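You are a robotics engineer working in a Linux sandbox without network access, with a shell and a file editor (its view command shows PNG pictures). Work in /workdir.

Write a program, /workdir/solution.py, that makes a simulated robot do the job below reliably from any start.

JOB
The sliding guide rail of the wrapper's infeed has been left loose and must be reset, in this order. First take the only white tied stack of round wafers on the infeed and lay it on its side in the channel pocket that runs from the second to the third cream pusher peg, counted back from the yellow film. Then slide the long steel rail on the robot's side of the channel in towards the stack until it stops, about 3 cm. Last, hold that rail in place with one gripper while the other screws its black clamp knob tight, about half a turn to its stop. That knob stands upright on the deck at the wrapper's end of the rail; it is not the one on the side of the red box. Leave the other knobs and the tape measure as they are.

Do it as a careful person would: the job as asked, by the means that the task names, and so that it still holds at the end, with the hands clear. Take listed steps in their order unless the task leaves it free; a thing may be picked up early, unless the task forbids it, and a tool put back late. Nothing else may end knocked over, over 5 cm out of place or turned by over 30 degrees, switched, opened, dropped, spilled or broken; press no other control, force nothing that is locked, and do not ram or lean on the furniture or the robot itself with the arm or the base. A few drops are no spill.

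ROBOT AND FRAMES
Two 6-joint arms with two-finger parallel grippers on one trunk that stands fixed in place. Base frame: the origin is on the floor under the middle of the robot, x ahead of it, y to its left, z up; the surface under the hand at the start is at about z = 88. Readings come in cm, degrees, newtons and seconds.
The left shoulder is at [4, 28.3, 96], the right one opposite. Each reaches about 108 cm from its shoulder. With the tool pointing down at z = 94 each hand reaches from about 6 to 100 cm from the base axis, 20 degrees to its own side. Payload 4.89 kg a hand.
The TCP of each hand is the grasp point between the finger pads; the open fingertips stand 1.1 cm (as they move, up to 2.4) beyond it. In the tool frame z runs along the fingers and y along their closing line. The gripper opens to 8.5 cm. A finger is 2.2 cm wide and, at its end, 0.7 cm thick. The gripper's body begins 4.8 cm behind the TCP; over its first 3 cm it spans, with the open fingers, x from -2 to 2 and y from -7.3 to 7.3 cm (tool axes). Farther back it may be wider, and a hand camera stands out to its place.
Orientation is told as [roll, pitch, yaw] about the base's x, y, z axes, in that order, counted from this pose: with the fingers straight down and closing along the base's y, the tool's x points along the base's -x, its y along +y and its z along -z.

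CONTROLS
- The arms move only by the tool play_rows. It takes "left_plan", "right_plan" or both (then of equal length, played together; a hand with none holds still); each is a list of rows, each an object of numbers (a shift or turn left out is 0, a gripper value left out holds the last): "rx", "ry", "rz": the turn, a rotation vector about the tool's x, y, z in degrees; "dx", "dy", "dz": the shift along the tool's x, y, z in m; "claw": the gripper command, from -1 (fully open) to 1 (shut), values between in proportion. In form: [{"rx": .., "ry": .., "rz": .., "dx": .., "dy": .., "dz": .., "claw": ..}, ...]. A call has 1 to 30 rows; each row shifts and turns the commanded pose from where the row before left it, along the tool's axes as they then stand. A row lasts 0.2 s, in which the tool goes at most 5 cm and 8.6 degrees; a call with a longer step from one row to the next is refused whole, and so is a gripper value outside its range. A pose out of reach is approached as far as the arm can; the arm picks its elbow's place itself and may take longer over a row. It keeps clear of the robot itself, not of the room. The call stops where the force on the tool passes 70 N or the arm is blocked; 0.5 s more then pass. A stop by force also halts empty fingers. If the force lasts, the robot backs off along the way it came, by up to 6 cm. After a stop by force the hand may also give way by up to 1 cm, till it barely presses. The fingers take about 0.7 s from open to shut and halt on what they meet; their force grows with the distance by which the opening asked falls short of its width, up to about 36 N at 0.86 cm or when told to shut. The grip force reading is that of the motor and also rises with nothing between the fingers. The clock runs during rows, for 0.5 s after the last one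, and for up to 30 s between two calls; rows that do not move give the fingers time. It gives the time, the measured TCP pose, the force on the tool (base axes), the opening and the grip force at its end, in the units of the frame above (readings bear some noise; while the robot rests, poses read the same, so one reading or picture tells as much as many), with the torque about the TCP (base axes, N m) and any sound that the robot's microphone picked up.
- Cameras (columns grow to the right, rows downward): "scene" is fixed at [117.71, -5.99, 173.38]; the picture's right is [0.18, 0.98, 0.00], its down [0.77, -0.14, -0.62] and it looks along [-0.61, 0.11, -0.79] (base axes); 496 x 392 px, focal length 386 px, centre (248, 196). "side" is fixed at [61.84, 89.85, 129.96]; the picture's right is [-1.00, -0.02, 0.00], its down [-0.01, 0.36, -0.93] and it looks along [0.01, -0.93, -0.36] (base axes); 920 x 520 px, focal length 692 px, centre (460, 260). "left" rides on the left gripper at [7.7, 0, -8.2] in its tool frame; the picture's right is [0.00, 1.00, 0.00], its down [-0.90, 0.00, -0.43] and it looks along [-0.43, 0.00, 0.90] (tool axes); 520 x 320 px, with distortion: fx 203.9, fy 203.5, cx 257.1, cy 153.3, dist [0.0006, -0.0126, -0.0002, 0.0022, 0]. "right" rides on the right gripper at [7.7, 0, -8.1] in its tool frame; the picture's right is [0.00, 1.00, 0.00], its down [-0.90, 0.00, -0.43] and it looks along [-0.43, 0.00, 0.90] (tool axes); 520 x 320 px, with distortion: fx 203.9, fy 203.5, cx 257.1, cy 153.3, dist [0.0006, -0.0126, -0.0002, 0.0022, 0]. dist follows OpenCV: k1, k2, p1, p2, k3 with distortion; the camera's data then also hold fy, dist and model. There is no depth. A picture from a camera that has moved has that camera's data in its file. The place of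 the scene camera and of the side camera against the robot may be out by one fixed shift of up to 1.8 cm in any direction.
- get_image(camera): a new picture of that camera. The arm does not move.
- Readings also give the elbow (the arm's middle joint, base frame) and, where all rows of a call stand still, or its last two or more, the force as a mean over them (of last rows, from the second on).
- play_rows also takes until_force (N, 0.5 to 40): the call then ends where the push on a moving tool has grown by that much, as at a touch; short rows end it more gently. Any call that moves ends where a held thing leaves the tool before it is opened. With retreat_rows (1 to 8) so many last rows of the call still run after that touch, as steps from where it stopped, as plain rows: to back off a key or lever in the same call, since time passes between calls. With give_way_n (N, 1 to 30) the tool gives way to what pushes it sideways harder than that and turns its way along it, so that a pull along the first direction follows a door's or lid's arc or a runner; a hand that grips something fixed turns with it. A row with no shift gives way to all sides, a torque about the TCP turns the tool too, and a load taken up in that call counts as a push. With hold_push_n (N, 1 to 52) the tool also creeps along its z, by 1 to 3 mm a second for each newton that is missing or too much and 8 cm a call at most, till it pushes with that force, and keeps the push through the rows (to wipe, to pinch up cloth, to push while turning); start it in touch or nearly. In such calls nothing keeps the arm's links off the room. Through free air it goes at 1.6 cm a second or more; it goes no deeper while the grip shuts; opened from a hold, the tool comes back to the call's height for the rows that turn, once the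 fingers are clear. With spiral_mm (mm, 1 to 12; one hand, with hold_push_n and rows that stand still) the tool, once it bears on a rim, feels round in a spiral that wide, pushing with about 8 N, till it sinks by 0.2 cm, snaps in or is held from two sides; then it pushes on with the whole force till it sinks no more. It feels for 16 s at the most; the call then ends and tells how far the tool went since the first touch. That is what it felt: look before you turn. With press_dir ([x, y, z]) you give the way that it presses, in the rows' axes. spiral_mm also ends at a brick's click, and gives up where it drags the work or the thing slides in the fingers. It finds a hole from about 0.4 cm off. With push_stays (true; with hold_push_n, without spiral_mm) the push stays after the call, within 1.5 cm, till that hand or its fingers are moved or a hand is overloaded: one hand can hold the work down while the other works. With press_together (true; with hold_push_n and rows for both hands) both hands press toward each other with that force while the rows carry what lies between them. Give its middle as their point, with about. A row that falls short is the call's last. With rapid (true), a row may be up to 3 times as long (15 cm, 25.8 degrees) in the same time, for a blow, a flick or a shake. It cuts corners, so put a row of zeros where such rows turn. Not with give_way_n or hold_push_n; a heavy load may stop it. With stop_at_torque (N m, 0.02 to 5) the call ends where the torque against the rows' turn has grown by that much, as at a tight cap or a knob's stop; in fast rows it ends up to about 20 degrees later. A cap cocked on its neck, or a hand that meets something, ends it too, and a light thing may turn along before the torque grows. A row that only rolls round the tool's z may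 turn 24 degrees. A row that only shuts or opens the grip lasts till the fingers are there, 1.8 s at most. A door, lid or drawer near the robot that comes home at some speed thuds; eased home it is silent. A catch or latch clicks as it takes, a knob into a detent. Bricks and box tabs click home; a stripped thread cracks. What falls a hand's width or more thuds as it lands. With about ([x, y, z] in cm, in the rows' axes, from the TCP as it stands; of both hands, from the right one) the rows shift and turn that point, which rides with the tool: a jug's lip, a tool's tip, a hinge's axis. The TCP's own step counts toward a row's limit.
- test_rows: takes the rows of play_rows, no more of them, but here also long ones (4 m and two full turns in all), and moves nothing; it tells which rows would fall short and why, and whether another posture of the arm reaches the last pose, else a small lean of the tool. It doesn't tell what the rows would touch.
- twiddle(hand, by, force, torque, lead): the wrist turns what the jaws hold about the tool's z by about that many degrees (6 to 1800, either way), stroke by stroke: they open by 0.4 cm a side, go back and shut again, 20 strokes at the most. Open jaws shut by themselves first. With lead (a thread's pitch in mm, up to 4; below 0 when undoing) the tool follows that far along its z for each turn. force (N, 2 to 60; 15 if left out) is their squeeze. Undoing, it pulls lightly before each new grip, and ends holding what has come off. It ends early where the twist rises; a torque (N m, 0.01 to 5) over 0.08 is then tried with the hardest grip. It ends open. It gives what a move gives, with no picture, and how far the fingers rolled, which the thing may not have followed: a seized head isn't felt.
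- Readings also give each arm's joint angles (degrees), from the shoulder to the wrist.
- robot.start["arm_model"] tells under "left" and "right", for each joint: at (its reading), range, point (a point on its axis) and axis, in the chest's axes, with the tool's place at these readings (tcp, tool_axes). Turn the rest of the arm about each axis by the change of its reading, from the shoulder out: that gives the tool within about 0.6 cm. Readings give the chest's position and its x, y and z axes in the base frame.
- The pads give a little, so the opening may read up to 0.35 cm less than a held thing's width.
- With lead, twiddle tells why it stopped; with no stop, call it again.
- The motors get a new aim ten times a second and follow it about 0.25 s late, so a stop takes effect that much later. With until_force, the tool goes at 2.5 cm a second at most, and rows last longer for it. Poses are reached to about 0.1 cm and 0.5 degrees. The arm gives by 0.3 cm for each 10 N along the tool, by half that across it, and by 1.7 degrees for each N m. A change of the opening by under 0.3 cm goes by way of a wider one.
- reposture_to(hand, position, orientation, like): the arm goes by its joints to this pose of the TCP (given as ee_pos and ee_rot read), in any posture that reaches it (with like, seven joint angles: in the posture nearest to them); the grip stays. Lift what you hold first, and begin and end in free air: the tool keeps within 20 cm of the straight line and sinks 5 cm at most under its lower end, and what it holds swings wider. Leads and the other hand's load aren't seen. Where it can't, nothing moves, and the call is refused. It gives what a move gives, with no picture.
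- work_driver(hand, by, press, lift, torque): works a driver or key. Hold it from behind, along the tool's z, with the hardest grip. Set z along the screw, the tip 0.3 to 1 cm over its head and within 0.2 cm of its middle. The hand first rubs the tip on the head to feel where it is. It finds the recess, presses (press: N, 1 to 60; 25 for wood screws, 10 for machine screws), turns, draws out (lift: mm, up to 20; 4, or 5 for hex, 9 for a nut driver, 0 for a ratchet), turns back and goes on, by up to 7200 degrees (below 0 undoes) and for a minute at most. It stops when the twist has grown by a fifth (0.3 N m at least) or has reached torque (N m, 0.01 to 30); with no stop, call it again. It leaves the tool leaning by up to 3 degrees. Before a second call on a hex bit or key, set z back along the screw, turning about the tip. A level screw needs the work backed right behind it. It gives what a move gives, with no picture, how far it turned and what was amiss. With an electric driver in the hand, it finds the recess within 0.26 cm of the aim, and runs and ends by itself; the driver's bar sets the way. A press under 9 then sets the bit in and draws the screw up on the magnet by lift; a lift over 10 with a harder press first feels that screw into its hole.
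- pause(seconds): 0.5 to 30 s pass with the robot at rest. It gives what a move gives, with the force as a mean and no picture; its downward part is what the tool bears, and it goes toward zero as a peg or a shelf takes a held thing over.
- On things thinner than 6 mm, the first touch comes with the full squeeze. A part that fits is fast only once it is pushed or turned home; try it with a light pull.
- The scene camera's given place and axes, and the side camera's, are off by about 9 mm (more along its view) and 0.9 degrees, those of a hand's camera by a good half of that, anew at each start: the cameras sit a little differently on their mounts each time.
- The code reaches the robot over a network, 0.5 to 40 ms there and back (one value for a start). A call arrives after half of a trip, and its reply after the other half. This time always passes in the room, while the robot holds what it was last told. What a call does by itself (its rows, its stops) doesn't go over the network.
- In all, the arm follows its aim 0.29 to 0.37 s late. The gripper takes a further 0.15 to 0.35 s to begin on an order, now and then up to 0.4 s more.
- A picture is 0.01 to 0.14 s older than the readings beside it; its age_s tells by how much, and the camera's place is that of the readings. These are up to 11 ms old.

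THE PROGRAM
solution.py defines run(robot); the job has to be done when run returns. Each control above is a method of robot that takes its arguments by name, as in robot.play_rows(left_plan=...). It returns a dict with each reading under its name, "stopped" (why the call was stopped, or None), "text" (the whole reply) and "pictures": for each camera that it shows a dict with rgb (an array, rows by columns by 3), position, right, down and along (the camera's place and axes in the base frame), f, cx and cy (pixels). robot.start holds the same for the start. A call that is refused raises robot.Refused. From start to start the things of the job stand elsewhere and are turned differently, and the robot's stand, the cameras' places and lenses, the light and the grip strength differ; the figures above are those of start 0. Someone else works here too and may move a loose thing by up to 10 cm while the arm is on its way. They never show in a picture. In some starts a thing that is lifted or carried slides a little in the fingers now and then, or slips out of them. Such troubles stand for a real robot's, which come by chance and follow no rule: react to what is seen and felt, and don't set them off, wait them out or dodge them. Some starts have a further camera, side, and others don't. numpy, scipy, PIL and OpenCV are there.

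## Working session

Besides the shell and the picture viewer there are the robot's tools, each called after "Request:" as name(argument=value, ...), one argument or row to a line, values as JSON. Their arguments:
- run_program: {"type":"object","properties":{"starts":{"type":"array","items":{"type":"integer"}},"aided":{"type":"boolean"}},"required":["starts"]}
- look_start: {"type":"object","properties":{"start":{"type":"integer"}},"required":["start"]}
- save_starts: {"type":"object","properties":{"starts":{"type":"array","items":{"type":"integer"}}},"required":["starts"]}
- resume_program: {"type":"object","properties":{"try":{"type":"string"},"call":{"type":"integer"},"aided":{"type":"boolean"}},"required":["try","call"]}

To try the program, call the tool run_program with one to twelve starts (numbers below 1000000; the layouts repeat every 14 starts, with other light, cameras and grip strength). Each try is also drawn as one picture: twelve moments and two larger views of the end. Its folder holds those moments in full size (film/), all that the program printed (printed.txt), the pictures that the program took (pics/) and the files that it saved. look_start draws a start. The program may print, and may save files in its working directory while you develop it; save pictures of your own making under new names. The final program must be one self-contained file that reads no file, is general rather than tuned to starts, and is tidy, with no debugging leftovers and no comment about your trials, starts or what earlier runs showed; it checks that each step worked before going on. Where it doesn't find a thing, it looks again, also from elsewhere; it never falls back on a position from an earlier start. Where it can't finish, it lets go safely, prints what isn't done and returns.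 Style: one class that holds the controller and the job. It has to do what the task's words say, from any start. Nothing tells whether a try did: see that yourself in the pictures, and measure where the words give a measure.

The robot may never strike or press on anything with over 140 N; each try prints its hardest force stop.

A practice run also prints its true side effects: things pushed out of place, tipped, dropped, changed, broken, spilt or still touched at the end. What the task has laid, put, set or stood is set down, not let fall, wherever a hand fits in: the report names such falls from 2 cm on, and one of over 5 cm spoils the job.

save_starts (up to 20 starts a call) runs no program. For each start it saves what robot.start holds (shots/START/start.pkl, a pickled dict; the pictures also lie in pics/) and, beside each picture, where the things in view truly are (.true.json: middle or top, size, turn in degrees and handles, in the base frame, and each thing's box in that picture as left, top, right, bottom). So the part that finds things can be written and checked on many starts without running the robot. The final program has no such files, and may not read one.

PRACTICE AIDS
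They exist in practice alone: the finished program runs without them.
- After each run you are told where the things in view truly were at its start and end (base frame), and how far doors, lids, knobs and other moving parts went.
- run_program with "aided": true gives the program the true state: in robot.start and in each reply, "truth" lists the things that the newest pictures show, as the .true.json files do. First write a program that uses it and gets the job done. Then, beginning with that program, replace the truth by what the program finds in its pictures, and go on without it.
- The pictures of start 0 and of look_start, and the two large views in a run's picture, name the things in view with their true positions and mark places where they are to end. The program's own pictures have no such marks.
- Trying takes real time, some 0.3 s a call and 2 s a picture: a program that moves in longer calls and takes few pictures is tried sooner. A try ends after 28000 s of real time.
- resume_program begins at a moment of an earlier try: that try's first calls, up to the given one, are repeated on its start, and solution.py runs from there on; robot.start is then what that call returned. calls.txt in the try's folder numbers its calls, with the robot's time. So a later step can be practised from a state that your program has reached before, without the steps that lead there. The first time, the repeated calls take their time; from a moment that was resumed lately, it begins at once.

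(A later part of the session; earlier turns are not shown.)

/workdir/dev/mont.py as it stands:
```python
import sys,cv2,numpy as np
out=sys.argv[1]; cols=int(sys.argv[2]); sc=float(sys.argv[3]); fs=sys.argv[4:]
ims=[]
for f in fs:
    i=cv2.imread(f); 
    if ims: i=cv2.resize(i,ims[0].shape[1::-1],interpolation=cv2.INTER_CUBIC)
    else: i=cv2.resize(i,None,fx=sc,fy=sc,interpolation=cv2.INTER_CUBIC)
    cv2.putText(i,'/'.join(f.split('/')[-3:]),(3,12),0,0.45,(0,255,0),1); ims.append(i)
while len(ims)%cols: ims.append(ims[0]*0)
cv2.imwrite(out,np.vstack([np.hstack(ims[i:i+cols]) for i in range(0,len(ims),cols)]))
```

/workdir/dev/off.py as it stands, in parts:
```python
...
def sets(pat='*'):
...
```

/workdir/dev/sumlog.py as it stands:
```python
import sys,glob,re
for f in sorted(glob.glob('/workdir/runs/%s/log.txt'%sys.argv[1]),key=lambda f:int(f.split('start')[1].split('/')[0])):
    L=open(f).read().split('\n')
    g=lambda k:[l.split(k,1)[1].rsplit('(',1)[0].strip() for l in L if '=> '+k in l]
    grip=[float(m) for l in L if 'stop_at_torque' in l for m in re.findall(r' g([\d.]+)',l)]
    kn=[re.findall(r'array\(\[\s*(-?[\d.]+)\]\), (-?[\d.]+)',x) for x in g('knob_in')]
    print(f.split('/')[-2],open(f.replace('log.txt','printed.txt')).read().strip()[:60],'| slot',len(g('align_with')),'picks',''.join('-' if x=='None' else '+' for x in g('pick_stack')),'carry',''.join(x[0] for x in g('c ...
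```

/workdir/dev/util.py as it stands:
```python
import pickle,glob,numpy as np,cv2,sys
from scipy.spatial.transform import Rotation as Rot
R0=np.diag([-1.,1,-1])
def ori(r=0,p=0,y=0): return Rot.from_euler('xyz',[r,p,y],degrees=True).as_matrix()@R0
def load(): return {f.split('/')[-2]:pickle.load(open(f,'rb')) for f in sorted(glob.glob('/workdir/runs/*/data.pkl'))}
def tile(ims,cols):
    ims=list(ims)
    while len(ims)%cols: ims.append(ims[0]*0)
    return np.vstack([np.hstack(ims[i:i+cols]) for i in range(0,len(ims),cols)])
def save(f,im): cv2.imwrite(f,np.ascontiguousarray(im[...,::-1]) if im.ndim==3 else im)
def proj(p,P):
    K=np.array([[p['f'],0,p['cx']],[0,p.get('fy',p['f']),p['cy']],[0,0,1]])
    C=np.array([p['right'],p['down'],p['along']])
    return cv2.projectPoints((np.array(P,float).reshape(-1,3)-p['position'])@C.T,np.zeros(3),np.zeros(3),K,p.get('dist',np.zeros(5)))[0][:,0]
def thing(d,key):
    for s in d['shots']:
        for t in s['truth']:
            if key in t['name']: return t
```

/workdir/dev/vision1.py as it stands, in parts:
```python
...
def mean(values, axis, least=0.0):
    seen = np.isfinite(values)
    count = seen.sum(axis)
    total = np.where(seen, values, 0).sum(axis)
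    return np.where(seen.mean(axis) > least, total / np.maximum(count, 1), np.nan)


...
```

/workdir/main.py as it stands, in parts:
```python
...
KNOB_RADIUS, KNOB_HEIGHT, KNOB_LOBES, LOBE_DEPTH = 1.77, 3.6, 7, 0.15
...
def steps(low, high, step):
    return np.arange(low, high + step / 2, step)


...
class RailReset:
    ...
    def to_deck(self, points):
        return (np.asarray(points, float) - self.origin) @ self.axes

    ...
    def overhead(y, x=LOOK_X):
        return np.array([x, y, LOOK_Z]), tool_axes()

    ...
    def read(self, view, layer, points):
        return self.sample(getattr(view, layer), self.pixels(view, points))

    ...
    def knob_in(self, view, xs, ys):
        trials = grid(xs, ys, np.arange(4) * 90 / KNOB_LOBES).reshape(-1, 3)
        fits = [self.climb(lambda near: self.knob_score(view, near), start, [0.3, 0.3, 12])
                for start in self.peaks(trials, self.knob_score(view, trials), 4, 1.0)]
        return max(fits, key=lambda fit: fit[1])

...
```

View /workdir/runs/009_start15/film.png

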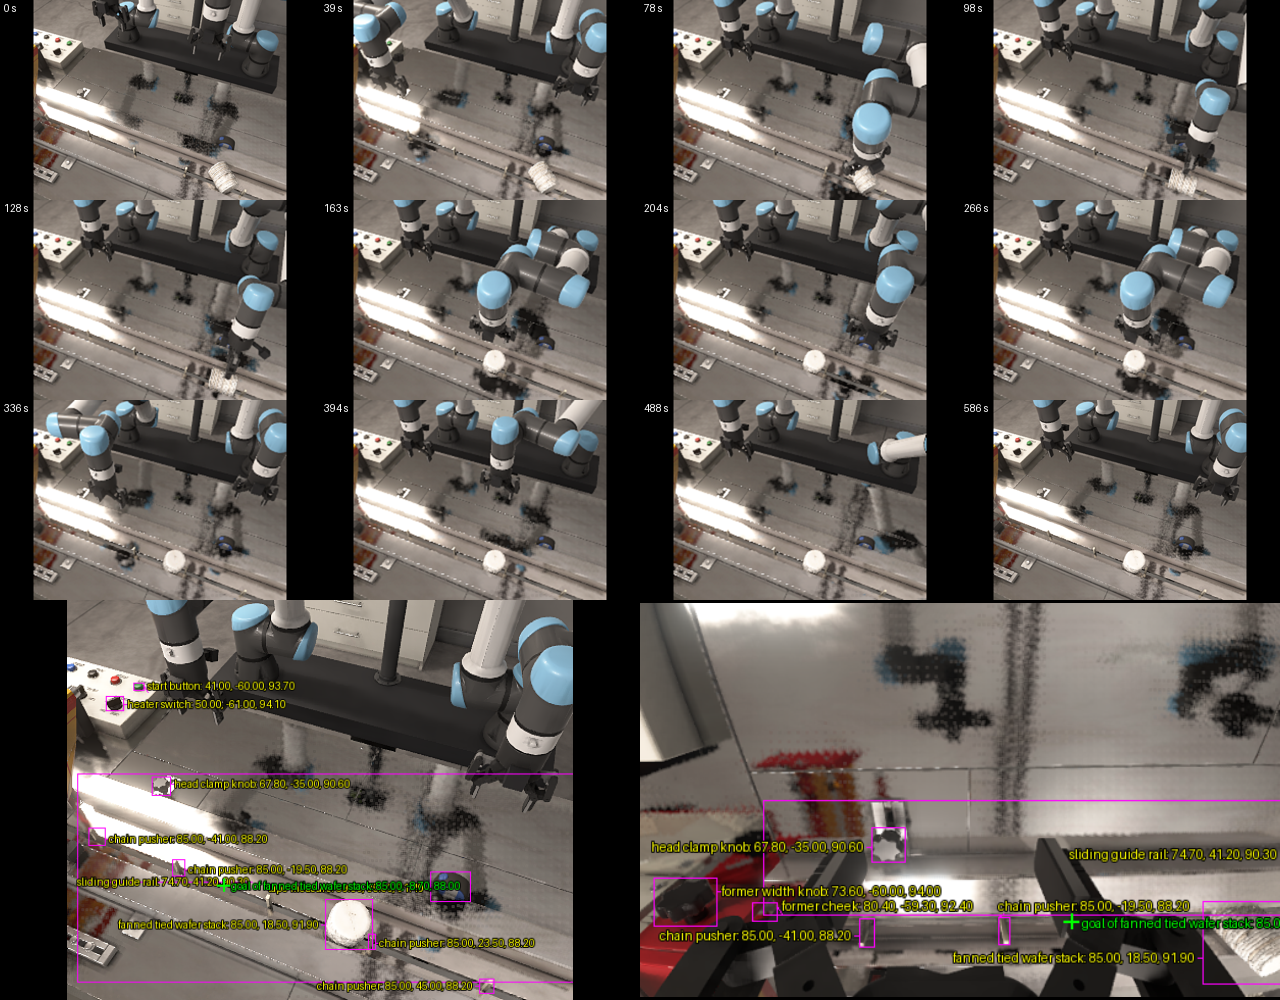

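```bash
cd /workdir && python dev/mont.py /tmp/m.png 3 1.0 runs/009_start15/pics/{030_right,040_left,045_left,050_left,075_left,080_left,105_left,112_left,118_left}.png; python - <<'E'
import pickle
d=pickle.load(open('/workdir/runs/009_start15/data2.pkl','rb'))
for s in d['shots']:
    for t in s['truth']:
        if 'wafer' in t['name']: print(s['tag'][-30:],{k:v for k,v in t.items() if k not in('name','box')})
E
```

```text
survey/find_channel/look {'centre': [83.4, 36.8, 91.8], 'size': [9.0, 7.4, 7.4], 'yaw': -134.0, 'tilt': 0, 'foot_top_z': [88.1, 95.5]}
survey/find_channel/look {'centre': [83.4, 36.8, 91.8], 'size': [9.0, 7.4, 7.4], 'yaw': -134.0, 'tilt': 0, 'foot_top_z': [88.1, 95.5]}
survey/find_channel/look {'centre': [83.4, 36.8, 91.8], 'size': [9.0, 7.4, 7.4], 'yaw': -134.0, 'tilt': 0, 'foot_top_z': [88.1, 95.5]}
survey/find_channel/look {'centre': [87.1, 55.0, 88.1], 'size': [0.7, 0.4, 0.2], 'yaw': -65.0, 'tilt': 0, 'foot_top_z': [88.0, 88.2]}
survey/find_channel/look {'centre': [83.4, 36.8, 91.8], 'size': [9.0, 7.4, 7.4], 'yaw': -134.0, 'tilt': 0, 'foot_top_z': [88.1, 95.5]}
survey/find_channel/look {'centre': [87.1, 55.0, 88.1], 'size': [0.7, 0.4, 0.2], 'yaw': -65.0, 'tilt': 0, 'foot_top_z': [88.0, 88.2]}
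survey/find_film/look {'centre': [83.4, 36.8, 91.8], 'size': [9.0, 7.4, 7.4], 'yaw': -134.0, 'tilt': 0, 'foot_top_z': [88.1, 95.5]}
survey/find_film/look {'centre': [87.1, 55.0, 88.1], 'size': [0.7, 0.4, 0.2], 'yaw': -65.0, 'tilt': 0, 'foot_top_z': [88.0, 88.2]}
survey/find_film/look {'centre': [83.4, 36.8, 91.8], 'size': [9.0, 7.4, 7.4], 'yaw': -134.0, 'tilt': 0, 'foot_top_z': [88.1, 95.5]}
survey/find_film/look {'centre': [87.1, 55.0, 88.1], 'size': [0.7, 0.4, 0.2], 'yaw': -65.0, 'tilt': 0, 'foot_top_z': [88.0, 88.2]}
_run_code/survey/look {'centre': [83.4, 36.8, 91.8], 'size': [9.0, 7.4, 7.4], 'yaw': -134.0, 'tilt': 0, 'foot_top_z': [88.1, 95.5]}
_run_code/survey/look {'centre': [87.1, 55.0, 88.1], 'size': [0.7, 0.4, 0.2], 'yaw': -65.0, 'tilt': 0, 'foot_top_z': [88.0, 88.2]}
_run_code/survey/look {'centre': [83.4, 36.8, 91.8], 'size': [9.0, 7.4, 7.4], 'yaw': -134.0, 'tilt': 0, 'foot_top_z': [88.1, 95.5]}
_run_code/survey/look {'centre': [87.1, 55.0, 88.1], 'size': [0.7, 0.4, 0.2], 'yaw': -65.0, 'tilt': 0, 'foot_top_z': [88.0, 88.2]}
_run_code/survey/look {'centre': [83.4, 36.8, 91.8], 'size': [9.0, 7.4, 7.4], 'yaw': -134.0, 'tilt': 0, 'foot_top_z': [88.1, 95.5]}
_run_code/survey/look {'centre': [87.1, 55.0, 88.1], 'size': [0.7, 0.4, 0.2], 'yaw': -65.0, 'tilt': 0, 'foot_top_z': [88.0, 88.2]}
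_run_code/survey/look {'centre': [83.4, 36.8, 91.8], 'size': [9.0, 7.4, 7.4], 'yaw': -134.0, 'tilt': 0, 'foot_top_z': [88.1, 95.5]}
_run_code/survey/look {'centre': [87.1, 55.0, 88.1], 'size': [0.7, 0.4, 0.2], 'yaw': -65.0, 'tilt': 0, 'foot_top_z': [88.0, 88.2]}
ind_stack/look_at_channel/look {'centre': [83.4, 36.8, 91.8], 'size': [9.0, 7.4, 7.4], 'yaw': -134.0, 'tilt': 0, 'foot_top_z': [88.1, 95.5]}
ind_stack/look_at_channel/look {'centre': [87.1, 55.0, 88.1], 'size': [0.7, 0.4, 0.2], 'yaw': -65.0, 'tilt': 0, 'foot_top_z': [88.0, 88.2]}
ind_stack/look_at_channel/look {'centre': [83.4, 36.8, 91.8], 'size': [9.0, 7.4, 7.4], 'yaw': -134.0, 'tilt': 0, 'foot_top_z': [88.1, 95.5]}
ind_stack/look_at_channel/look {'centre': [87.1, 55.0, 88.1], 'size': [0.7, 0.4, 0.2], 'yaw': -65.0, 'tilt': 0, 'foot_top_z': [88.0, 88.2]}
ind_stack/look_at_channel/look {'centre': [83.4, 36.8, 91.8], 'size': [9.0, 7.4, 7.4], 'yaw': -134.0, 'tilt': 0, 'foot_top_z': [88.1, 95.5]}
ind_stack/look_at_channel/look {'centre': [83.4, 36.8, 91.8], 'size': [9.0, 7.4, 7.4], 'yaw': -134.0, 'tilt': 0, 'foot_top_z': [88.1, 95.5]}
ind_stack/look_at_channel/look {'centre': [87.1, 55.0, 88.1], 'size': [0.7, 0.4, 0.2], 'yaw': -65.0, 'tilt': 0, 'foot_top_z': [88.0, 88.2]}
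lay_stack/pick_stack/look {'centre': [83.4, 36.8, 91.8], 'size': [9.0, 7.4, 7.4], 'yaw': -134.0, 'tilt': 0, 'foot_top_z': [88.1, 95.5]}
lay_stack/pick_stack/look {'centre': [87.1, 55.0, 88.1], 'size': [0.7, 0.4, 0.2], 'yaw': -65.0, 'tilt': 0, 'foot_top_z': [88.0, 88.2]}
ind_stack/look_at_channel/look {'centre': [85.0, 36.7, 91.6], 'size': [9.0, 7.4, 7.4], 'yaw': -92.0, 'tilt': 6, 'foot_top_z': [87.6, 95.7]}
ind_stack/look_at_channel/look {'centre': [87.1, 55.0, 88.1], 'size': [0.7, 0.4, 0.2], 'yaw': -65.0, 'tilt': 0, 'foot_top_z': [88.0, 88.2]}
lay_stack/pick_stack/look {'centre': [85.0, 36.7, 91.6], 'size': [9.0, 7.4, 7.4], 'yaw': -92.0, 'tilt': 6, 'foot_top_z': [87.6, 95.7]}
lay_stack/pick_stack/look {'centre': [87.1, 55.0, 88.1], 'size': [0.7, 0.4, 0.2], 'yaw': -65.0, 'tilt': 0, 'foot_top_z': [88.0, 88.2]}
ind_stack/look_at_channel/look {'centre': [85.0, 18.5, 91.9], 'size': [9.0, 7.4, 7.4], 'yaw': -116.0, 'tilt': 81, 'foot_top_z': [86.9, 96.9]}
lay_stack/pick_stack/look {'centre': [85.0, 18.5, 91.9], 'size': [9.0, 7.4, 7.4], 'yaw': -116.0, 'tilt': 81, 'foot_top_z': [86.9, 96.9]}
ind_stack/look_at_channel/look {'centre': [85.0, 18.5, 91.9], 'size': [9.0, 7.4, 7.4], 'yaw': -116.0, 'tilt': 81, 'foot_top_z': [86.9, 96.9]}
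ind_stack/look_at_channel/look {'centre': [87.1, 55.0, 88.1], 'size': [0.7, 0.4, 0.2], 'yaw': -65.0, 'tilt': 0, 'foot_top_z': [88.0, 88.2]}
ind_stack/look_at_channel/look {'centre': [85.0, 18.5, 91.9], 'size': [9.0, 7.4, 7.4], 'yaw': -116.0, 'tilt': 81, 'foot_top_z': [86.9, 96.9]}
ind_stack/look_at_channel/look {'centre': [87.1, 55.0, 88.1], 'size': [0.7, 0.4, 0.2], 'yaw': -65.0, 'tilt': 0, 'foot_top_z': [88.0, 88.2]}
ind_stack/look_at_channel/look {'centre': [85.0, 18.5, 91.9], 'size': [9.0, 7.4, 7.4], 'yaw': -116.0, 'tilt': 81, 'foot_top_z': [86.9, 96.9]}
ind_stack/look_at_channel/look {'centre': [85.0, 18.5, 91.9], 'size': [9.0, 7.4, 7.4], 'yaw': -116.0, 'tilt': 81, 'foot_top_z': [86.9, 96.9]}
ind_stack/look_at_channel/look {'centre': [87.1, 55.0, 88.1], 'size': [0.7, 0.4, 0.2], 'yaw': -65.0, 'tilt': 0, 'foot_top_z': [88.0, 88.2]}
ind_stack/look_at_channel/look {'centre': [85.0, 18.5, 91.9], 'size': [9.0, 7.4, 7.4], 'yaw': -116.0, 'tilt': 81, 'foot_top_z': [86.9, 96.9]}
lay_stack/pick_stack/look {'centre': [85.0, 18.5, 91.9], 'size': [9.0, 7.4, 7.4], 'yaw': -116.0, 'tilt': 81, 'foot_top_z': [86.9, 96.9]}
ind_stack/look_at_channel/look {'centre': [85.0, 18.5, 91.9], 'size': [9.0, 7.4, 7.4], 'yaw': -116.0, 'tilt': 81, 'foot_top_z': [86.9, 96.9]}
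ind_stack/look_at_channel/look {'centre': [87.1, 55.0, 88.1], 'size': [0.7, 0.4, 0.2], 'yaw': -65.0, 'tilt': 0, 'foot_top_z': [88.0, 88.2]}
lay_stack/pick_stack/look {'centre': [85.0, 18.5, 91.9], 'size': [9.0, 7.4, 7.4], 'yaw': -116.0, 'tilt': 81, 'foot_top_z': [86.9, 96.9]}
ind_stack/look_at_channel/look {'centre': [85.0, 18.5, 91.9], 'size': [9.0, 7.4, 7.4], 'yaw': -116.0, 'tilt': 81, 'foot_top_z': [86.9, 96.9]}
ind_stack/look_at_channel/look {'centre': [87.1, 55.0, 88.1], 'size': [0.7, 0.4, 0.2], 'yaw': -65.0, 'tilt': 0, 'foot_top_z': [88.0, 88.2]}
lay_stack/pick_stack/look {'centre': [85.0, 18.5, 91.9], 'size': [9.0, 7.4, 7.4], 'yaw': -116.0, 'tilt': 81, 'foot_top_z': [86.9, 96.9]}
ind_stack/look_at_channel/look {'centre': [85.0, 18.5, 91.9], 'size': [9.0, 7.4, 7.4], 'yaw': -116.0, 'tilt': 81, 'foot_top_z': [86.9, 96.9]}
ind_stack/look_at_channel/look {'centre': [87.1, 55.0, 88.1], 'size': [0.7, 0.4, 0.2], 'yaw': -65.0, 'tilt': 0, 'foot_top_z': [88.0, 88.2]}
ind_stack/look_at_channel/look {'centre': [85.0, 18.5, 91.9], 'size': [9.0, 7.4, 7.4], 'yaw': -116.0, 'tilt': 81, 'foot_top_z': [86.9, 96.9]}
ind_stack/look_at_channel/look {'centre': [87.1, 55.0, 88.1], 'size': [0.7, 0.4, 0.2], 'yaw': -65.0, 'tilt': 0, 'foot_top_z': [88.0, 88.2]}
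ind_stack/look_at_channel/look {'centre': [85.0, 18.5, 91.9], 'size': [9.0, 7.4, 7.4], 'yaw': -116.0, 'tilt': 81, 'foot_top_z': [86.9, 96.9]}
ind_stack/look_at_channel/look {'centre': [85.0, 18.5, 91.9], 'size': [9.0, 7.4, 7.4], 'yaw': -116.0, 'tilt': 81, 'foot_top_z': [86.9, 96.9]}
ind_stack/look_at_channel/look {'centre': [87.1, 55.0, 88.1], 'size': [0.7, 0.4, 0.2], 'yaw': -65.0, 'tilt': 0, 'foot_top_z': [88.0, 88.2]}
ind_stack/look_at_channel/look {'centre': [85.0, 18.5, 91.9], 'size': [9.0, 7.4, 7.4], 'yaw': -116.0, 'tilt': 81, 'foot_top_z': [86.9, 96.9]}
lay_stack/pick_stack/look {'centre': [85.0, 18.5, 91.9], 'size': [9.0, 7.4, 7.4], 'yaw': -116.0, 'tilt': 81, 'foot_top_z': [86.9, 96.9]}
ind_stack/look_at_channel/look {'centre': [85.0, 18.5, 91.9], 'size': [9.0, 7.4, 7.4], 'yaw': -116.0, 'tilt': 81, 'foot_top_z': [86.9, 96.9]}
ind_stack/look_at_channel/look {'centre': [87.1, 55.0, 88.1], 'size': [0.7, 0.4, 0.2], 'yaw': -65.0, 'tilt': 0, 'foot_top_z': [88.0, 88.2]}
ind_stack/look_at_channel/look {'centre': [85.0, 18.5, 91.9], 'size': [9.0, 7.4, 7.4], 'yaw': -116.0, 'tilt': 81, 'foot_top_z': [86.9, 96.9]}
ind_stack/look_at_channel/look {'centre': [87.1, 55.0, 88.1], 'size': [0.7, 0.4, 0.2], 'yaw': -65.0, 'tilt': 0, 'foot_top_z': [88.0, 88.2]}
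ind_stack/look_at_channel/look {'centre': [85.0, 18.5, 91.9], 'size': [9.0, 7.4, 7.4], 'yaw': -116.0, 'tilt': 81, 'foot_top_z': [86.9, 96.9]}
ind_stack/look_at_channel/look {'centre': [85.0, 18.5, 91.9], 'size': [9.0, 7.4, 7.4], 'yaw': -116.0, 'tilt': 81, 'foot_top_z': [86.9, 96.9]}
ind_stack/look_at_channel/look {'centre': [87.1, 55.0, 88.1], 'size': [0.7, 0.4, 0.2], 'yaw': -65.0, 'tilt': 0, 'foot_top_z': [88.0, 88.2]}
ind_stack/look_at_channel/look {'centre': [85.0, 18.5, 91.9], 'size': [9.0, 7.4, 7.4], 'yaw': -116.0, 'tilt': 81, 'foot_top_z': [86.9, 96.9]}
ind_stack/look_at_channel/look {'centre': [87.1, 55.0, 88.1], 'size': [0.7, 0.4, 0.2], 'yaw': -65.0, 'tilt': 0, 'foot_top_z': [88.0, 88.2]}
ind_stack/look_at_channel/look {'centre': [85.0, 18.5, 91.9], 'size': [9.0, 7.4, 7.4], 'yaw': -116.0, 'tilt': 81, 'foot_top_z': [86.9, 96.9]}
ind_stack/look_at_channel/look {'centre': [87.1, 55.0, 88.1], 'size': [0.7, 0.4, 0.2], 'yaw': -65.0, 'tilt': 0, 'foot_top_z': [88.0, 88.2]}
ind_stack/look_at_channel/look {'centre': [85.0, 18.5, 91.9], 'size': [9.0, 7.4, 7.4], 'yaw': -116.0, 'tilt': 81, 'foot_top_z': [86.9, 96.9]}
ind_stack/look_at_channel/look {'centre': [87.1, 55.0, 88.1], 'size': [0.7, 0.4, 0.2], 'yaw': -65.0, 'tilt': 0, 'foot_top_z': [88.0, 88.2]}
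ind_stack/look_at_channel/look {'centre': [85.0, 18.5, 91.9], 'size': [9.0, 7.4, 7.4], 'yaw': -116.0, 'tilt': 81, 'foot_top_z': [86.9, 96.9]}
ind_stack/look_at_channel/look {'centre': [87.1, 55.0, 88.1], 'size': [0.7, 0.4, 0.2], 'yaw': -65.0, 'tilt': 0, 'foot_top_z': [88.0, 88.2]}
ind_stack/look_at_channel/look {'centre': [85.0, 18.5, 91.9], 'size': [9.0, 7.4, 7.4], 'yaw': -116.0, 'tilt': 81, 'foot_top_z': [86.9, 96.9]}
ind_stack/look_at_channel/look {'centre': [85.0, 18.5, 91.9], 'size': [9.0, 7.4, 7.4], 'yaw': -116.0, 'tilt': 81, 'foot_top_z': [86.9, 96.9]}
ind_stack/look_at_channel/look {'centre': [87.1, 55.0, 88.1], 'size': [0.7, 0.4, 0.2], 'yaw': -65.0, 'tilt': 0, 'foot_top_z': [88.0, 88.2]}
ind_stack/look_at_channel/look {'centre': [85.0, 18.5, 91.9], 'size': [9.0, 7.4, 7.4], 'yaw': -116.0, 'tilt': 81, 'foot_top_z': [86.9, 96.9]}
ind_stack/look_at_channel/look {'centre': [87.1, 55.0, 88.1], 'size': [0.7, 0.4, 0.2], 'yaw': -65.0, 'tilt': 0, 'foot_top_z': [88.0, 88.2]}
ind_stack/look_at_channel/look {'centre': [85.0, 18.5, 91.9], 'size': [9.0, 7.4, 7.4], 'yaw': -116.0, 'tilt': 81, 'foot_top_z': [86.9, 96.9]}
ind_stack/look_at_channel/look {'centre': [87.1, 55.0, 88.1], 'size': [0.7, 0.4, 0.2], 'yaw': -65.0, 'tilt': 0, 'foot_top_z': [88.0, 88.2]}
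lay_stack/pick_stack/look {'centre': [85.0, 18.5, 91.9], 'size': [9.0, 7.4, 7.4], 'yaw': -116.0, 'tilt': 81, 'foot_top_z': [86.9, 96.9]}
lay_stack/pick_stack/look {'centre': [87.1, 55.0, 88.1], 'size': [0.7, 0.4, 0.2], 'yaw': -65.0, 'tilt': 0, 'foot_top_z': [88.0, 88.2]}
ind_stack/look_at_channel/look {'centre': [85.0, 18.5, 91.9], 'size': [9.0, 7.4, 7.4], 'yaw': -116.0, 'tilt': 81, 'foot_top_z': [86.9, 96.9]}
ind_stack/look_at_channel/look {'centre': [87.1, 55.0, 88.1], 'size': [0.7, 0.4, 0.2], 'yaw': -65.0, 'tilt': 0, 'foot_top_z': [88.0, 88.2]}
ind_stack/look_at_channel/look {'centre': [85.0, 18.5, 91.9], 'size': [9.0, 7.4, 7.4], 'yaw': -116.0, 'tilt': 81, 'foot_top_z': [86.9, 96.9]}
ind_stack/look_at_channel/look {'centre': [87.1, 55.0, 88.1], 'size': [0.7, 0.4, 0.2], 'yaw': -65.0, 'tilt': 0, 'foot_top_z': [88.0, 88.2]}
ind_stack/look_at_channel/look {'centre': [85.0, 18.5, 91.9], 'size': [9.0, 7.4, 7.4], 'yaw': -116.0, 'tilt': 81, 'foot_top_z': [86.9, 96.9]}
ind_stack/look_at_channel/look {'centre': [85.0, 18.5, 91.9], 'size': [9.0, 7.4, 7.4], 'yaw': -116.0, 'tilt': 81, 'foot_top_z': [86.9, 96.9]}
ind_stack/look_at_channel/look {'centre': [87.1, 55.0, 88.1], 'size': [0.7, 0.4, 0.2], 'yaw': -65.0, 'tilt': 0, 'foot_top_z': [88.0, 88.2]}
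ind_stack/look_at_channel/look {'centre': [85.0, 18.5, 91.9], 'size': [9.0, 7.4, 7.4], 'yaw': -116.0, 'tilt': 81, 'foot_top_z': [86.9, 96.9]}
ind_stack/look_at_channel/look {'centre': [87.1, 55.0, 88.1], 'size': [0.7, 0.4, 0.2], 'yaw': -65.0, 'tilt': 0, 'foot_top_z': [88.0, 88.2]}
ind_stack/look_at_channel/look {'centre': [85.0, 18.5, 91.9], 'size': [9.0, 7.4, 7.4], 'yaw': -116.0, 'tilt': 81, 'foot_top_z': [86.9, 96.9]}
ind_stack/look_at_channel/look {'centre': [87.1, 55.0, 88.1], 'size': [0.7, 0.4, 0.2], 'yaw': -65.0, 'tilt': 0, 'foot_top_z': [88.0, 88.2]}
ind_stack/look_at_channel/look {'centre': [85.0, 18.5, 91.9], 'size': [9.0, 7.4, 7.4], 'yaw': -116.0, 'tilt': 81, 'foot_top_z': [86.9, 96.9]}
ind_stack/look_at_channel/look {'centre': [87.1, 55.0, 88.1], 'size': [0.7, 0.4, 0.2], 'yaw': -65.0, 'tilt': 0, 'foot_top_z': [88.0, 88.2]}
lay_stack/pick_stack/look {'centre': [85.0, 18.5, 91.9], 'size': [9.0, 7.4, 7.4], 'yaw': -116.0, 'tilt': 81, 'foot_top_z': [86.9, 96.9]}
lay_stack/pick_stack/look {'centre': [87.1, 55.0, 88.1], 'size': [0.7, 0.4, 0.2], 'yaw': -65.0, 'tilt': 0, 'foot_top_z': [88.0, 88.2]}
ind_stack/look_at_channel/look {'centre': [85.0, 18.5, 91.9], 'size': [9.0, 7.4, 7.4], 'yaw': -116.0, 'tilt': 81, 'foot_top_z': [86.9, 96.9]}
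ind_stack/look_at_channel/look {'centre': [87.1, 55.0, 88.1], 'size': [0.7, 0.4, 0.2], 'yaw': -65.0, 'tilt': 0, 'foot_top_z': [88.0, 88.2]}
ind_stack/look_at_channel/look {'centre': [85.0, 18.5, 91.9], 'size': [9.0, 7.4, 7.4], 'yaw': -116.0, 'tilt': 81, 'foot_top_z': [86.9, 96.9]}
ind_stack/look_at_channel/look {'centre': [87.1, 55.0, 88.1], 'size': [0.7, 0.4, 0.2], 'yaw': -65.0, 'tilt': 0, 'foot_top_z': [88.0, 88.2]}
ind_stack/look_at_channel/look {'centre': [85.0, 18.5, 91.9], 'size': [9.0, 7.4, 7.4], 'yaw': -116.0, 'tilt': 81, 'foot_top_z': [86.9, 96.9]}
ind_stack/look_at_channel/look {'centre': [85.0, 18.5, 91.9], 'size': [9.0, 7.4, 7.4], 'yaw': -116.0, 'tilt': 81, 'foot_top_z': [86.9, 96.9]}
ind_stack/look_at_channel/look {'centre': [87.1, 55.0, 88.1], 'size': [0.7, 0.4, 0.2], 'yaw': -65.0, 'tilt': 0, 'foot_top_z': [88.0, 88.2]}
ind_stack/look_at_channel/look {'centre': [85.0, 18.5, 91.9], 'size': [9.0, 7.4, 7.4], 'yaw': -116.0, 'tilt': 81, 'foot_top_z': [86.9, 96.9]}
ind_stack/look_at_channel/look {'centre': [87.1, 55.0, 88.1], 'size': [0.7, 0.4, 0.2], 'yaw': -65.0, 'tilt': 0, 'foot_top_z': [88.0, 88.2]}
ind_stack/look_at_channel/look {'centre': [85.0, 18.5, 91.9], 'size': [9.0, 7.4, 7.4], 'yaw': -116.0, 'tilt': 81, 'foot_top_z': [86.9, 96.9]}
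ind_stack/look_at_channel/look {'centre': [87.1, 55.0, 88.1], 'size': [0.7, 0.4, 0.2], 'yaw': -65.0, 'tilt': 0, 'foot_top_z': [88.0, 88.2]}
ind_stack/look_at_channel/look {'centre': [85.0, 18.5, 91.9], 'size': [9.0, 7.4, 7.4], 'yaw': -116.0, 'tilt': 81, 'foot_top_z': [86.9, 96.9]}
ind_stack/look_at_channel/look {'centre': [87.1, 55.0, 88.1], 'size': [0.7, 0.4, 0.2], 'yaw': -65.0, 'tilt': 0, 'foot_top_z': [88.0, 88.2]}
ind_stack/look_at_channel/look {'centre': [85.0, 18.5, 91.9], 'size': [9.0, 7.4, 7.4], 'yaw': -116.0, 'tilt': 81, 'foot_top_z': [86.9, 96.9]}
ind_stack/look_at_channel/look {'centre': [87.1, 55.0, 88.1], 'size': [0.7, 0.4, 0.2], 'yaw': -65.0, 'tilt': 0, 'foot_top_z': [88.0, 88.2]}
ind_stack/look_at_channel/look {'centre': [85.0, 18.5, 91.9], 'size': [9.0, 7.4, 7.4], 'yaw': -116.0, 'tilt': 81, 'foot_top_z': [86.9, 96.9]}
ind_stack/look_at_channel/look {'centre': [87.1, 55.0, 88.1], 'size': [0.7, 0.4, 0.2], 'yaw': -65.0, 'tilt': 0, 'foot_top_z': [88.0, 88.2]}
ind_stack/look_at_channel/look {'centre': [85.0, 18.5, 91.9], 'size': [9.0, 7.4, 7.4], 'yaw': -116.0, 'tilt': 81, 'foot_top_z': [86.9, 96.9]}
ind_stack/look_at_channel/look {'centre': [87.1, 55.0, 88.1], 'size': [0.7, 0.4, 0.2], 'yaw': -65.0, 'tilt': 0, 'foot_top_z': [88.0, 88.2]}
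lay_stack/pick_stack/look {'centre': [85.0, 18.5, 91.9], 'size': [9.0, 7.4, 7.4], 'yaw': -116.0, 'tilt': 81, 'foot_top_z': [86.9, 96.9]}
lay_stack/pick_stack/look {'centre': [87.1, 55.0, 88.1], 'size': [0.7, 0.4, 0.2], 'yaw': -65.0, 'tilt': 0, 'foot_top_z': [88.0, 88.2]}
```

View /tmp/m.png

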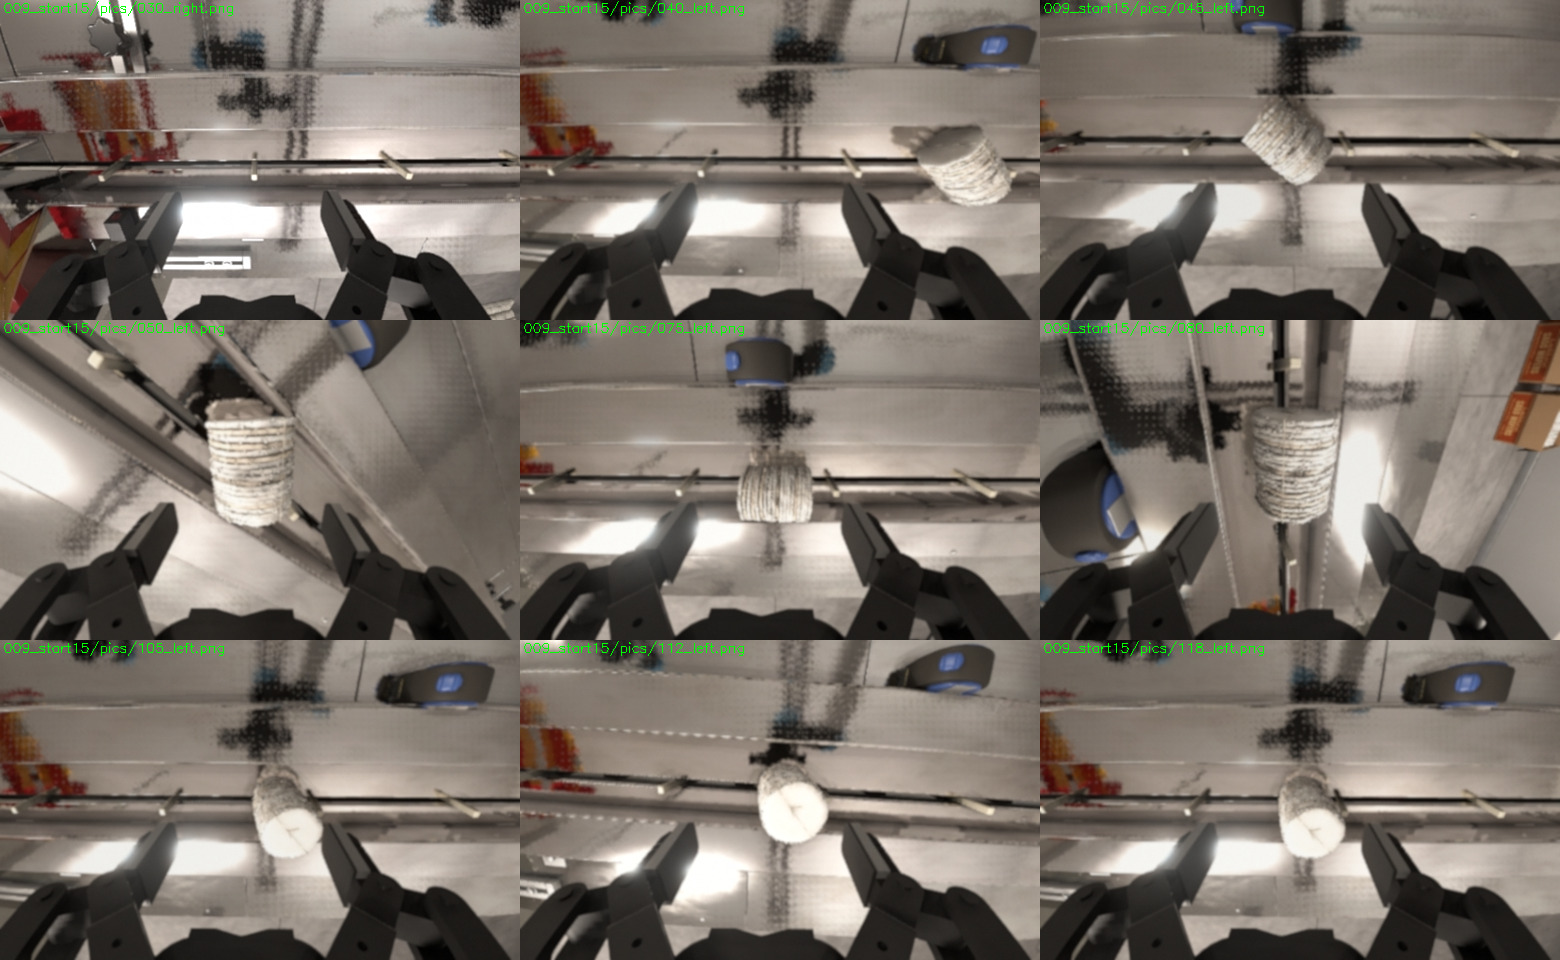

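```bash
cd /workdir && python dev/sumlog.py '009*'; grep -E 'stop_at_torque|=> knob_in|=> stroke' runs/009_start16/log.txt | cut -c1-250 | sed 's/tighten_knob\/stroke//'; python - <<'E'
import pickle
d=pickle.load(open('/workdir/runs/009_start16/data2.pkl','rb'))
print([ {k:v for k,v in t.items() if k not in ('name','box','size','centre','foot_top_z')} for s in d['shots'] if 'knob' in s['tag'] for t in s['truth'] if t['name']=='head clamp knob'])
E
```

```text
009_start10 Done. | slot 2 picks + carry T rail ['-7.14', '-4.29'] knob 15/0.37 30/0.27 23/0.58 13/0.57 14/0.57 grip [19.5] 
009_start11 Done. | slot 2 picks + carry T rail ['-7.14', '-4.24'] knob 27/0.18 28/0.32 15/0.54 12/0.55 13/0.57 grip [27.4] 
009_start13 Done. | slot 2 picks + carry T rail ['-6.99', '-3.99'] knob 39/0.36 28/0.43 13/0.69 12/0.63 grip [28.3] 
009_start15 Stopped: the stack could not be laid in the pocket. Not done | slot 2 picks ++-------- carry FF rail ['-6.99'] knob grip [] reach
009_start16 Stopped: the knob was not seen to come to its stop. Not done | slot 2 picks + carry T rail ['-6.99'] knob 18/0.33 31/0.45 13/0.58 19/0.61 11/0.68 16/0.63 12/0.66 15/0.65 grip [42.2] reach
009_start17 Done. | slot 3 picks ++ carry FT rail ['-6.94', '-3.99'] knob 3/0.26 32/0.38 14/0.63 12/0.68 grip [19.8] reach
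   => knob_in (array([ 67.57, -39.22,  88.  ]), array([17.62]), 0.33) (0.8s)
   => knob_in (array([ 67.82, -40.03,  88.  ]), array([30.59]), 0.45) (0.2s)
 123.0  {'stop_at_torque': 0.4} r [67.89, -40.02, 91.96] [-0.1, -0.1, -61.3] F[-0.5, -1.0, -0.1] T[0.2, -0.72, -0.39] w3.83 g42.2 stopped in row 23 (right hand): the torque grew by the amount asked; the commanded pose is now the me
 124.5  {'stop_at_torque': 1.0} r [67.87, -40.05, 91.95] [-0.2, -0.2, -81.7] F[-1.1, -0.3, 0.2] T[-0.03, -0.63, -0.57] w3.86 g41.8 stopped in row 4 (right hand): the torque grew by the amount asked; the commanded pose is now the me
   => stroke True (0.1s)
   => knob_in (array([ 67.82, -40.02,  88.  ]), array([13.23]), 0.58) (0.2s)
 146.2  {'stop_at_torque': 0.4} r [67.88, -39.96, 92.0] [0.2, -0.2, 43.3] F[-2.3, 2.4, 0.5] T[-0.11, -0.12, -0.65] w3.89 g41.7 stopped in row 2 (right hand): the torque grew by the amount asked; the commanded pose is now the measur
 147.4  {'stop_at_torque': 1.0} r [67.86, -39.91, 91.98] [0.1, 0.0, 36.4] F[-0.2, 1.3, 0.8] T[-0.4, -0.34, -0.65] w3.89 g41.9 stopped in row 3 (right hand): the torque grew by the amount asked; the commanded pose is now the measure
   => stroke True (0.1s)
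   => knob_in (array([ 67.75, -39.97,  88.  ]), array([18.86]), 0.61) (0.2s)
 167.5  {'stop_at_torque': 0.4} r [67.87, -39.93, 91.99] [-0.2, -0.1, 42.8] F[0.8, 0.2, 0.0] T[-0.4, -0.55, -0.65] w3.92 g42.3 stopped in row 2 (right hand): the torque grew by the amount asked; the commanded pose is now the measur
 169.4  {'stop_at_torque': 1.0} r [67.84, -39.9, 91.97] [-0.2, 0.2, 24.2] F[0.9, 0.2, 0.3] T[-0.04, -0.01, -0.63] w3.80 g41.8 stopped in row 4 (right hand): the torque grew by the amount asked; the commanded pose is now the measure
   => stroke True (0.1s)
   => knob_in (array([ 67.81, -40.04,  88.  ]), array([10.61]), 0.68) (0.1s)
 189.8  {'stop_at_torque': 0.4} r [67.74, -40.07, 91.91] [0.4, -0.2, 43.3] F[0.6, 2.6, -0.5] T[-0.33, -0.27, -0.63] w3.90 g41.5 stopped in row 2 (right hand): the torque grew by the amount asked; the commanded pose is now the measu
 191.8  {'stop_at_torque': 1.0} r [67.57, -40.06, 91.91] [0.5, -0.1, 23.8] F[-1.1, 0.8, 1.5] T[-0.13, 0.05, -0.73] w3.78 g40.5 stopped in row 4 (right hand): the torque grew by the amount asked; the commanded pose is now the measur
   => stroke True (0.1s)
   => knob_in (array([ 67.74, -39.97,  88.  ]), array([15.86]), 0.63) (0.2s)
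 212.3  {'stop_at_torque': 0.4} r [67.86, -39.95, 91.9] [0.1, 0.1, 42.0] F[0.3, -0.7, 1.2] T[0.51, 0.59, -0.62] w3.88 g41.8 stopped in row 3 (right hand): the torque grew by the amount asked; the commanded pose is now the measured 
 214.2  {'stop_at_torque': 1.0} r [67.9, -39.89, 91.9] [0.0, 0.4, 23.7] F[-0.3, 1.0, 0.1] T[-0.34, -0.03, -0.71] w3.79 g39.7 stopped in row 4 (right hand): the torque grew by the amount asked; the commanded pose is now the measured
   => stroke True (0.1s)
   => knob_in (array([ 67.81, -39.98,  88.  ]), array([11.73]), 0.66) (0.2s)
 234.3  {'stop_at_torque': 0.4} r [67.84, -40.0, 92.04] [-0.2, 0.2, 43.2] F[-0.4, 1.7, 0.6] T[-0.32, -0.41, -0.64] w3.87 g42.0 stopped in row 2 (right hand): the torque grew by the amount asked; the commanded pose is now the measur
 235.3  {'stop_at_torque': 1.0} r [67.8, -40.0, 92.01] [-0.1, 0.3, 38.5] F[-1.3, -1.1, 2.0] T[0.69, 0.71, -0.65] w3.87 g41.8 stopped in row 3 (right hand): the torque grew by the amount asked; the commanded pose is now the measured
   => stroke True (0.1s)
   => knob_in (array([ 67.81, -40.04,  88.  ]), array([14.73]), 0.65) (0.2s)
[{'handles': [[67.8, -40.0, 90.9]], 'moves': 'turns', 'axis': [0.0, 0.0, 1.0], 'pivot': [67.8, -40.0, 88.0], 'now': 170.0, 'shut_open': [0.0, 180.0]}, {'handles': [[67.8, -40.0, 90.9]], 'moves': 'turns', 'axis': [0.0, 0.0, 1.0], 'pivot': [67.8, -40.0, 88.0], 'now': 170.0, 'shut_open': [0.0, 180.0]}, {'handles': [[67.8, -40.0, 90.9]], 'moves': 'turns', 'axis': [0.0, 0.0, 1.0], 'pivot': [67.8, -40.0, 88.0], 'now': 0.3, 'shut_open': [0.0, 180.0]}, {'handles': [[67.8, -40.0, 90.9]], 'moves': 'turns', 'axis': [0.0, 0.0, 1.0], 'pivot': [67.8, -40.0, 88.0], 'now': 3.5, 'shut_open': [0.0, 180.0]}, {'handles': [[67.8, -40.0, 90.9]], 'moves': 'turns', 'axis': [0.0, 0.0,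 1.0], 'pivot': [67.8, -40.0, 88.0], 'now': 0.4, 'shut_open': [0.0, 180.0]}, {'handles': [[67.8, -40.0, 90.9]], 'moves': 'turns', 'axis': [0.0, 0.0, 1.0], 'pivot': [67.8, -40.0, 88.0], 'now': 0.5, 'shut_open': [0.0, 180.0]}, {'handles': [[67.8, -40.0, 90.9]], 'moves': 'turns', 'axis': [0.0, 0.0, 1.0], 'pivot': [67.8, -40.0, 88.0], 'now': 0.2, 'shut_open': [0.0, 180.0]}, {'handles': [[67.8, -40.0, 90.9]], 'moves': 'turns', 'axis': [0.0, 0.0, 1.0], 'pivot': [67.8, -40.0, 88.0], 'now': 4.7, 'shut_open': [0.0, 180.0]}]
```

```bash
cd /workdir
cat > /tmp/k.py <<'E'
import sys; sys.path.insert(0,'/workdir/dev')
from off import *
cases=[]
for n,j,vs in sets('00[89]*'):
    for v in vs:
        if 'knob_from_above' in v.tag and 'head clamp knob' in v.truth:
            t=v.truth['head clamp knob']; k=j.to_deck(t['pivot'])
            kn,s=j.knob_in(v,k[0]+steps(-1,1,.2),k[1]+steps(-1,1,.2))
            out=[]
            for rs in ([1.77],[1.65,1.77,1.9],[1.55,1.7,1.85,2.0]):
              for lay in ('level','grey'):
                a=np.radians(np.arange(0,360,2.))
                P=np.array([kn[0],kn[1],KNOB_HEIGHT])+np.array(rs)[:,None,None]*np.c_[np.cos(a),np.sin(a),0*a]
                L=j.read(v,lay,P).mean(0)
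                out.append(np.degrees(np.angle(-(L*np.exp(7j*a)).sum()))/7)
            p=360/7; f=lambda x:(x-t['now']-13+p/2)%p-p/2
            cases.append((n,t['now'],s,f(kn[2]),*[f(o) for o in out]))
import collections
by=collections.defaultdict(list)
for c in cases: by[c[0]].append(c[1:])
D=[]
for n,l in by.items():
    l=np.array(l); print(n,'now',l[:,0],'fit',l[:,2].round(0),'four',l[:,5].round(1))
    m=l[l[:,0]<60]
    if len(m)>1: D.append(np.diff(m[:,2:],axis=0))
D=np.vstack(D); print(D.std(0),abs(D).max(0))
E
python /tmp/k.py
```

```text
009_start10 now [170.    7.1   2.7   1.5] fit [ 1.  3. -2. -1.] four [ 1.9 -1.6 -2.4 -3.7]
009_start11 now [170.  -0.  -0.  -0.] fit [-1.  2. -1. -0.] four [ 2.1 -2.3 -1.8 -2.4]
009_start13 now [170.  -0.  -0.] fit [-1. -0. -1.] four [ 2.7 -1.5 -2.3]
009_start16 now [170.    0.3   3.5   0.4   0.5   0.2   4.7] fit [ 2.  2.  2. -2. -1. -1. -3.] four [ 1.  -3.  -2.6 -2.3 -2.5 -2.5 -2.3]
009_start17 now [170.    5.9   0.7] fit [ 1. -5. -1.] four [ 0.6 -3.1 -2.9]
[2.64 0.48 0.52 0.55 0.61 0.89 0.83] [5.83 0.95 1.14 1.21 1.04 1.76 1.43]
```

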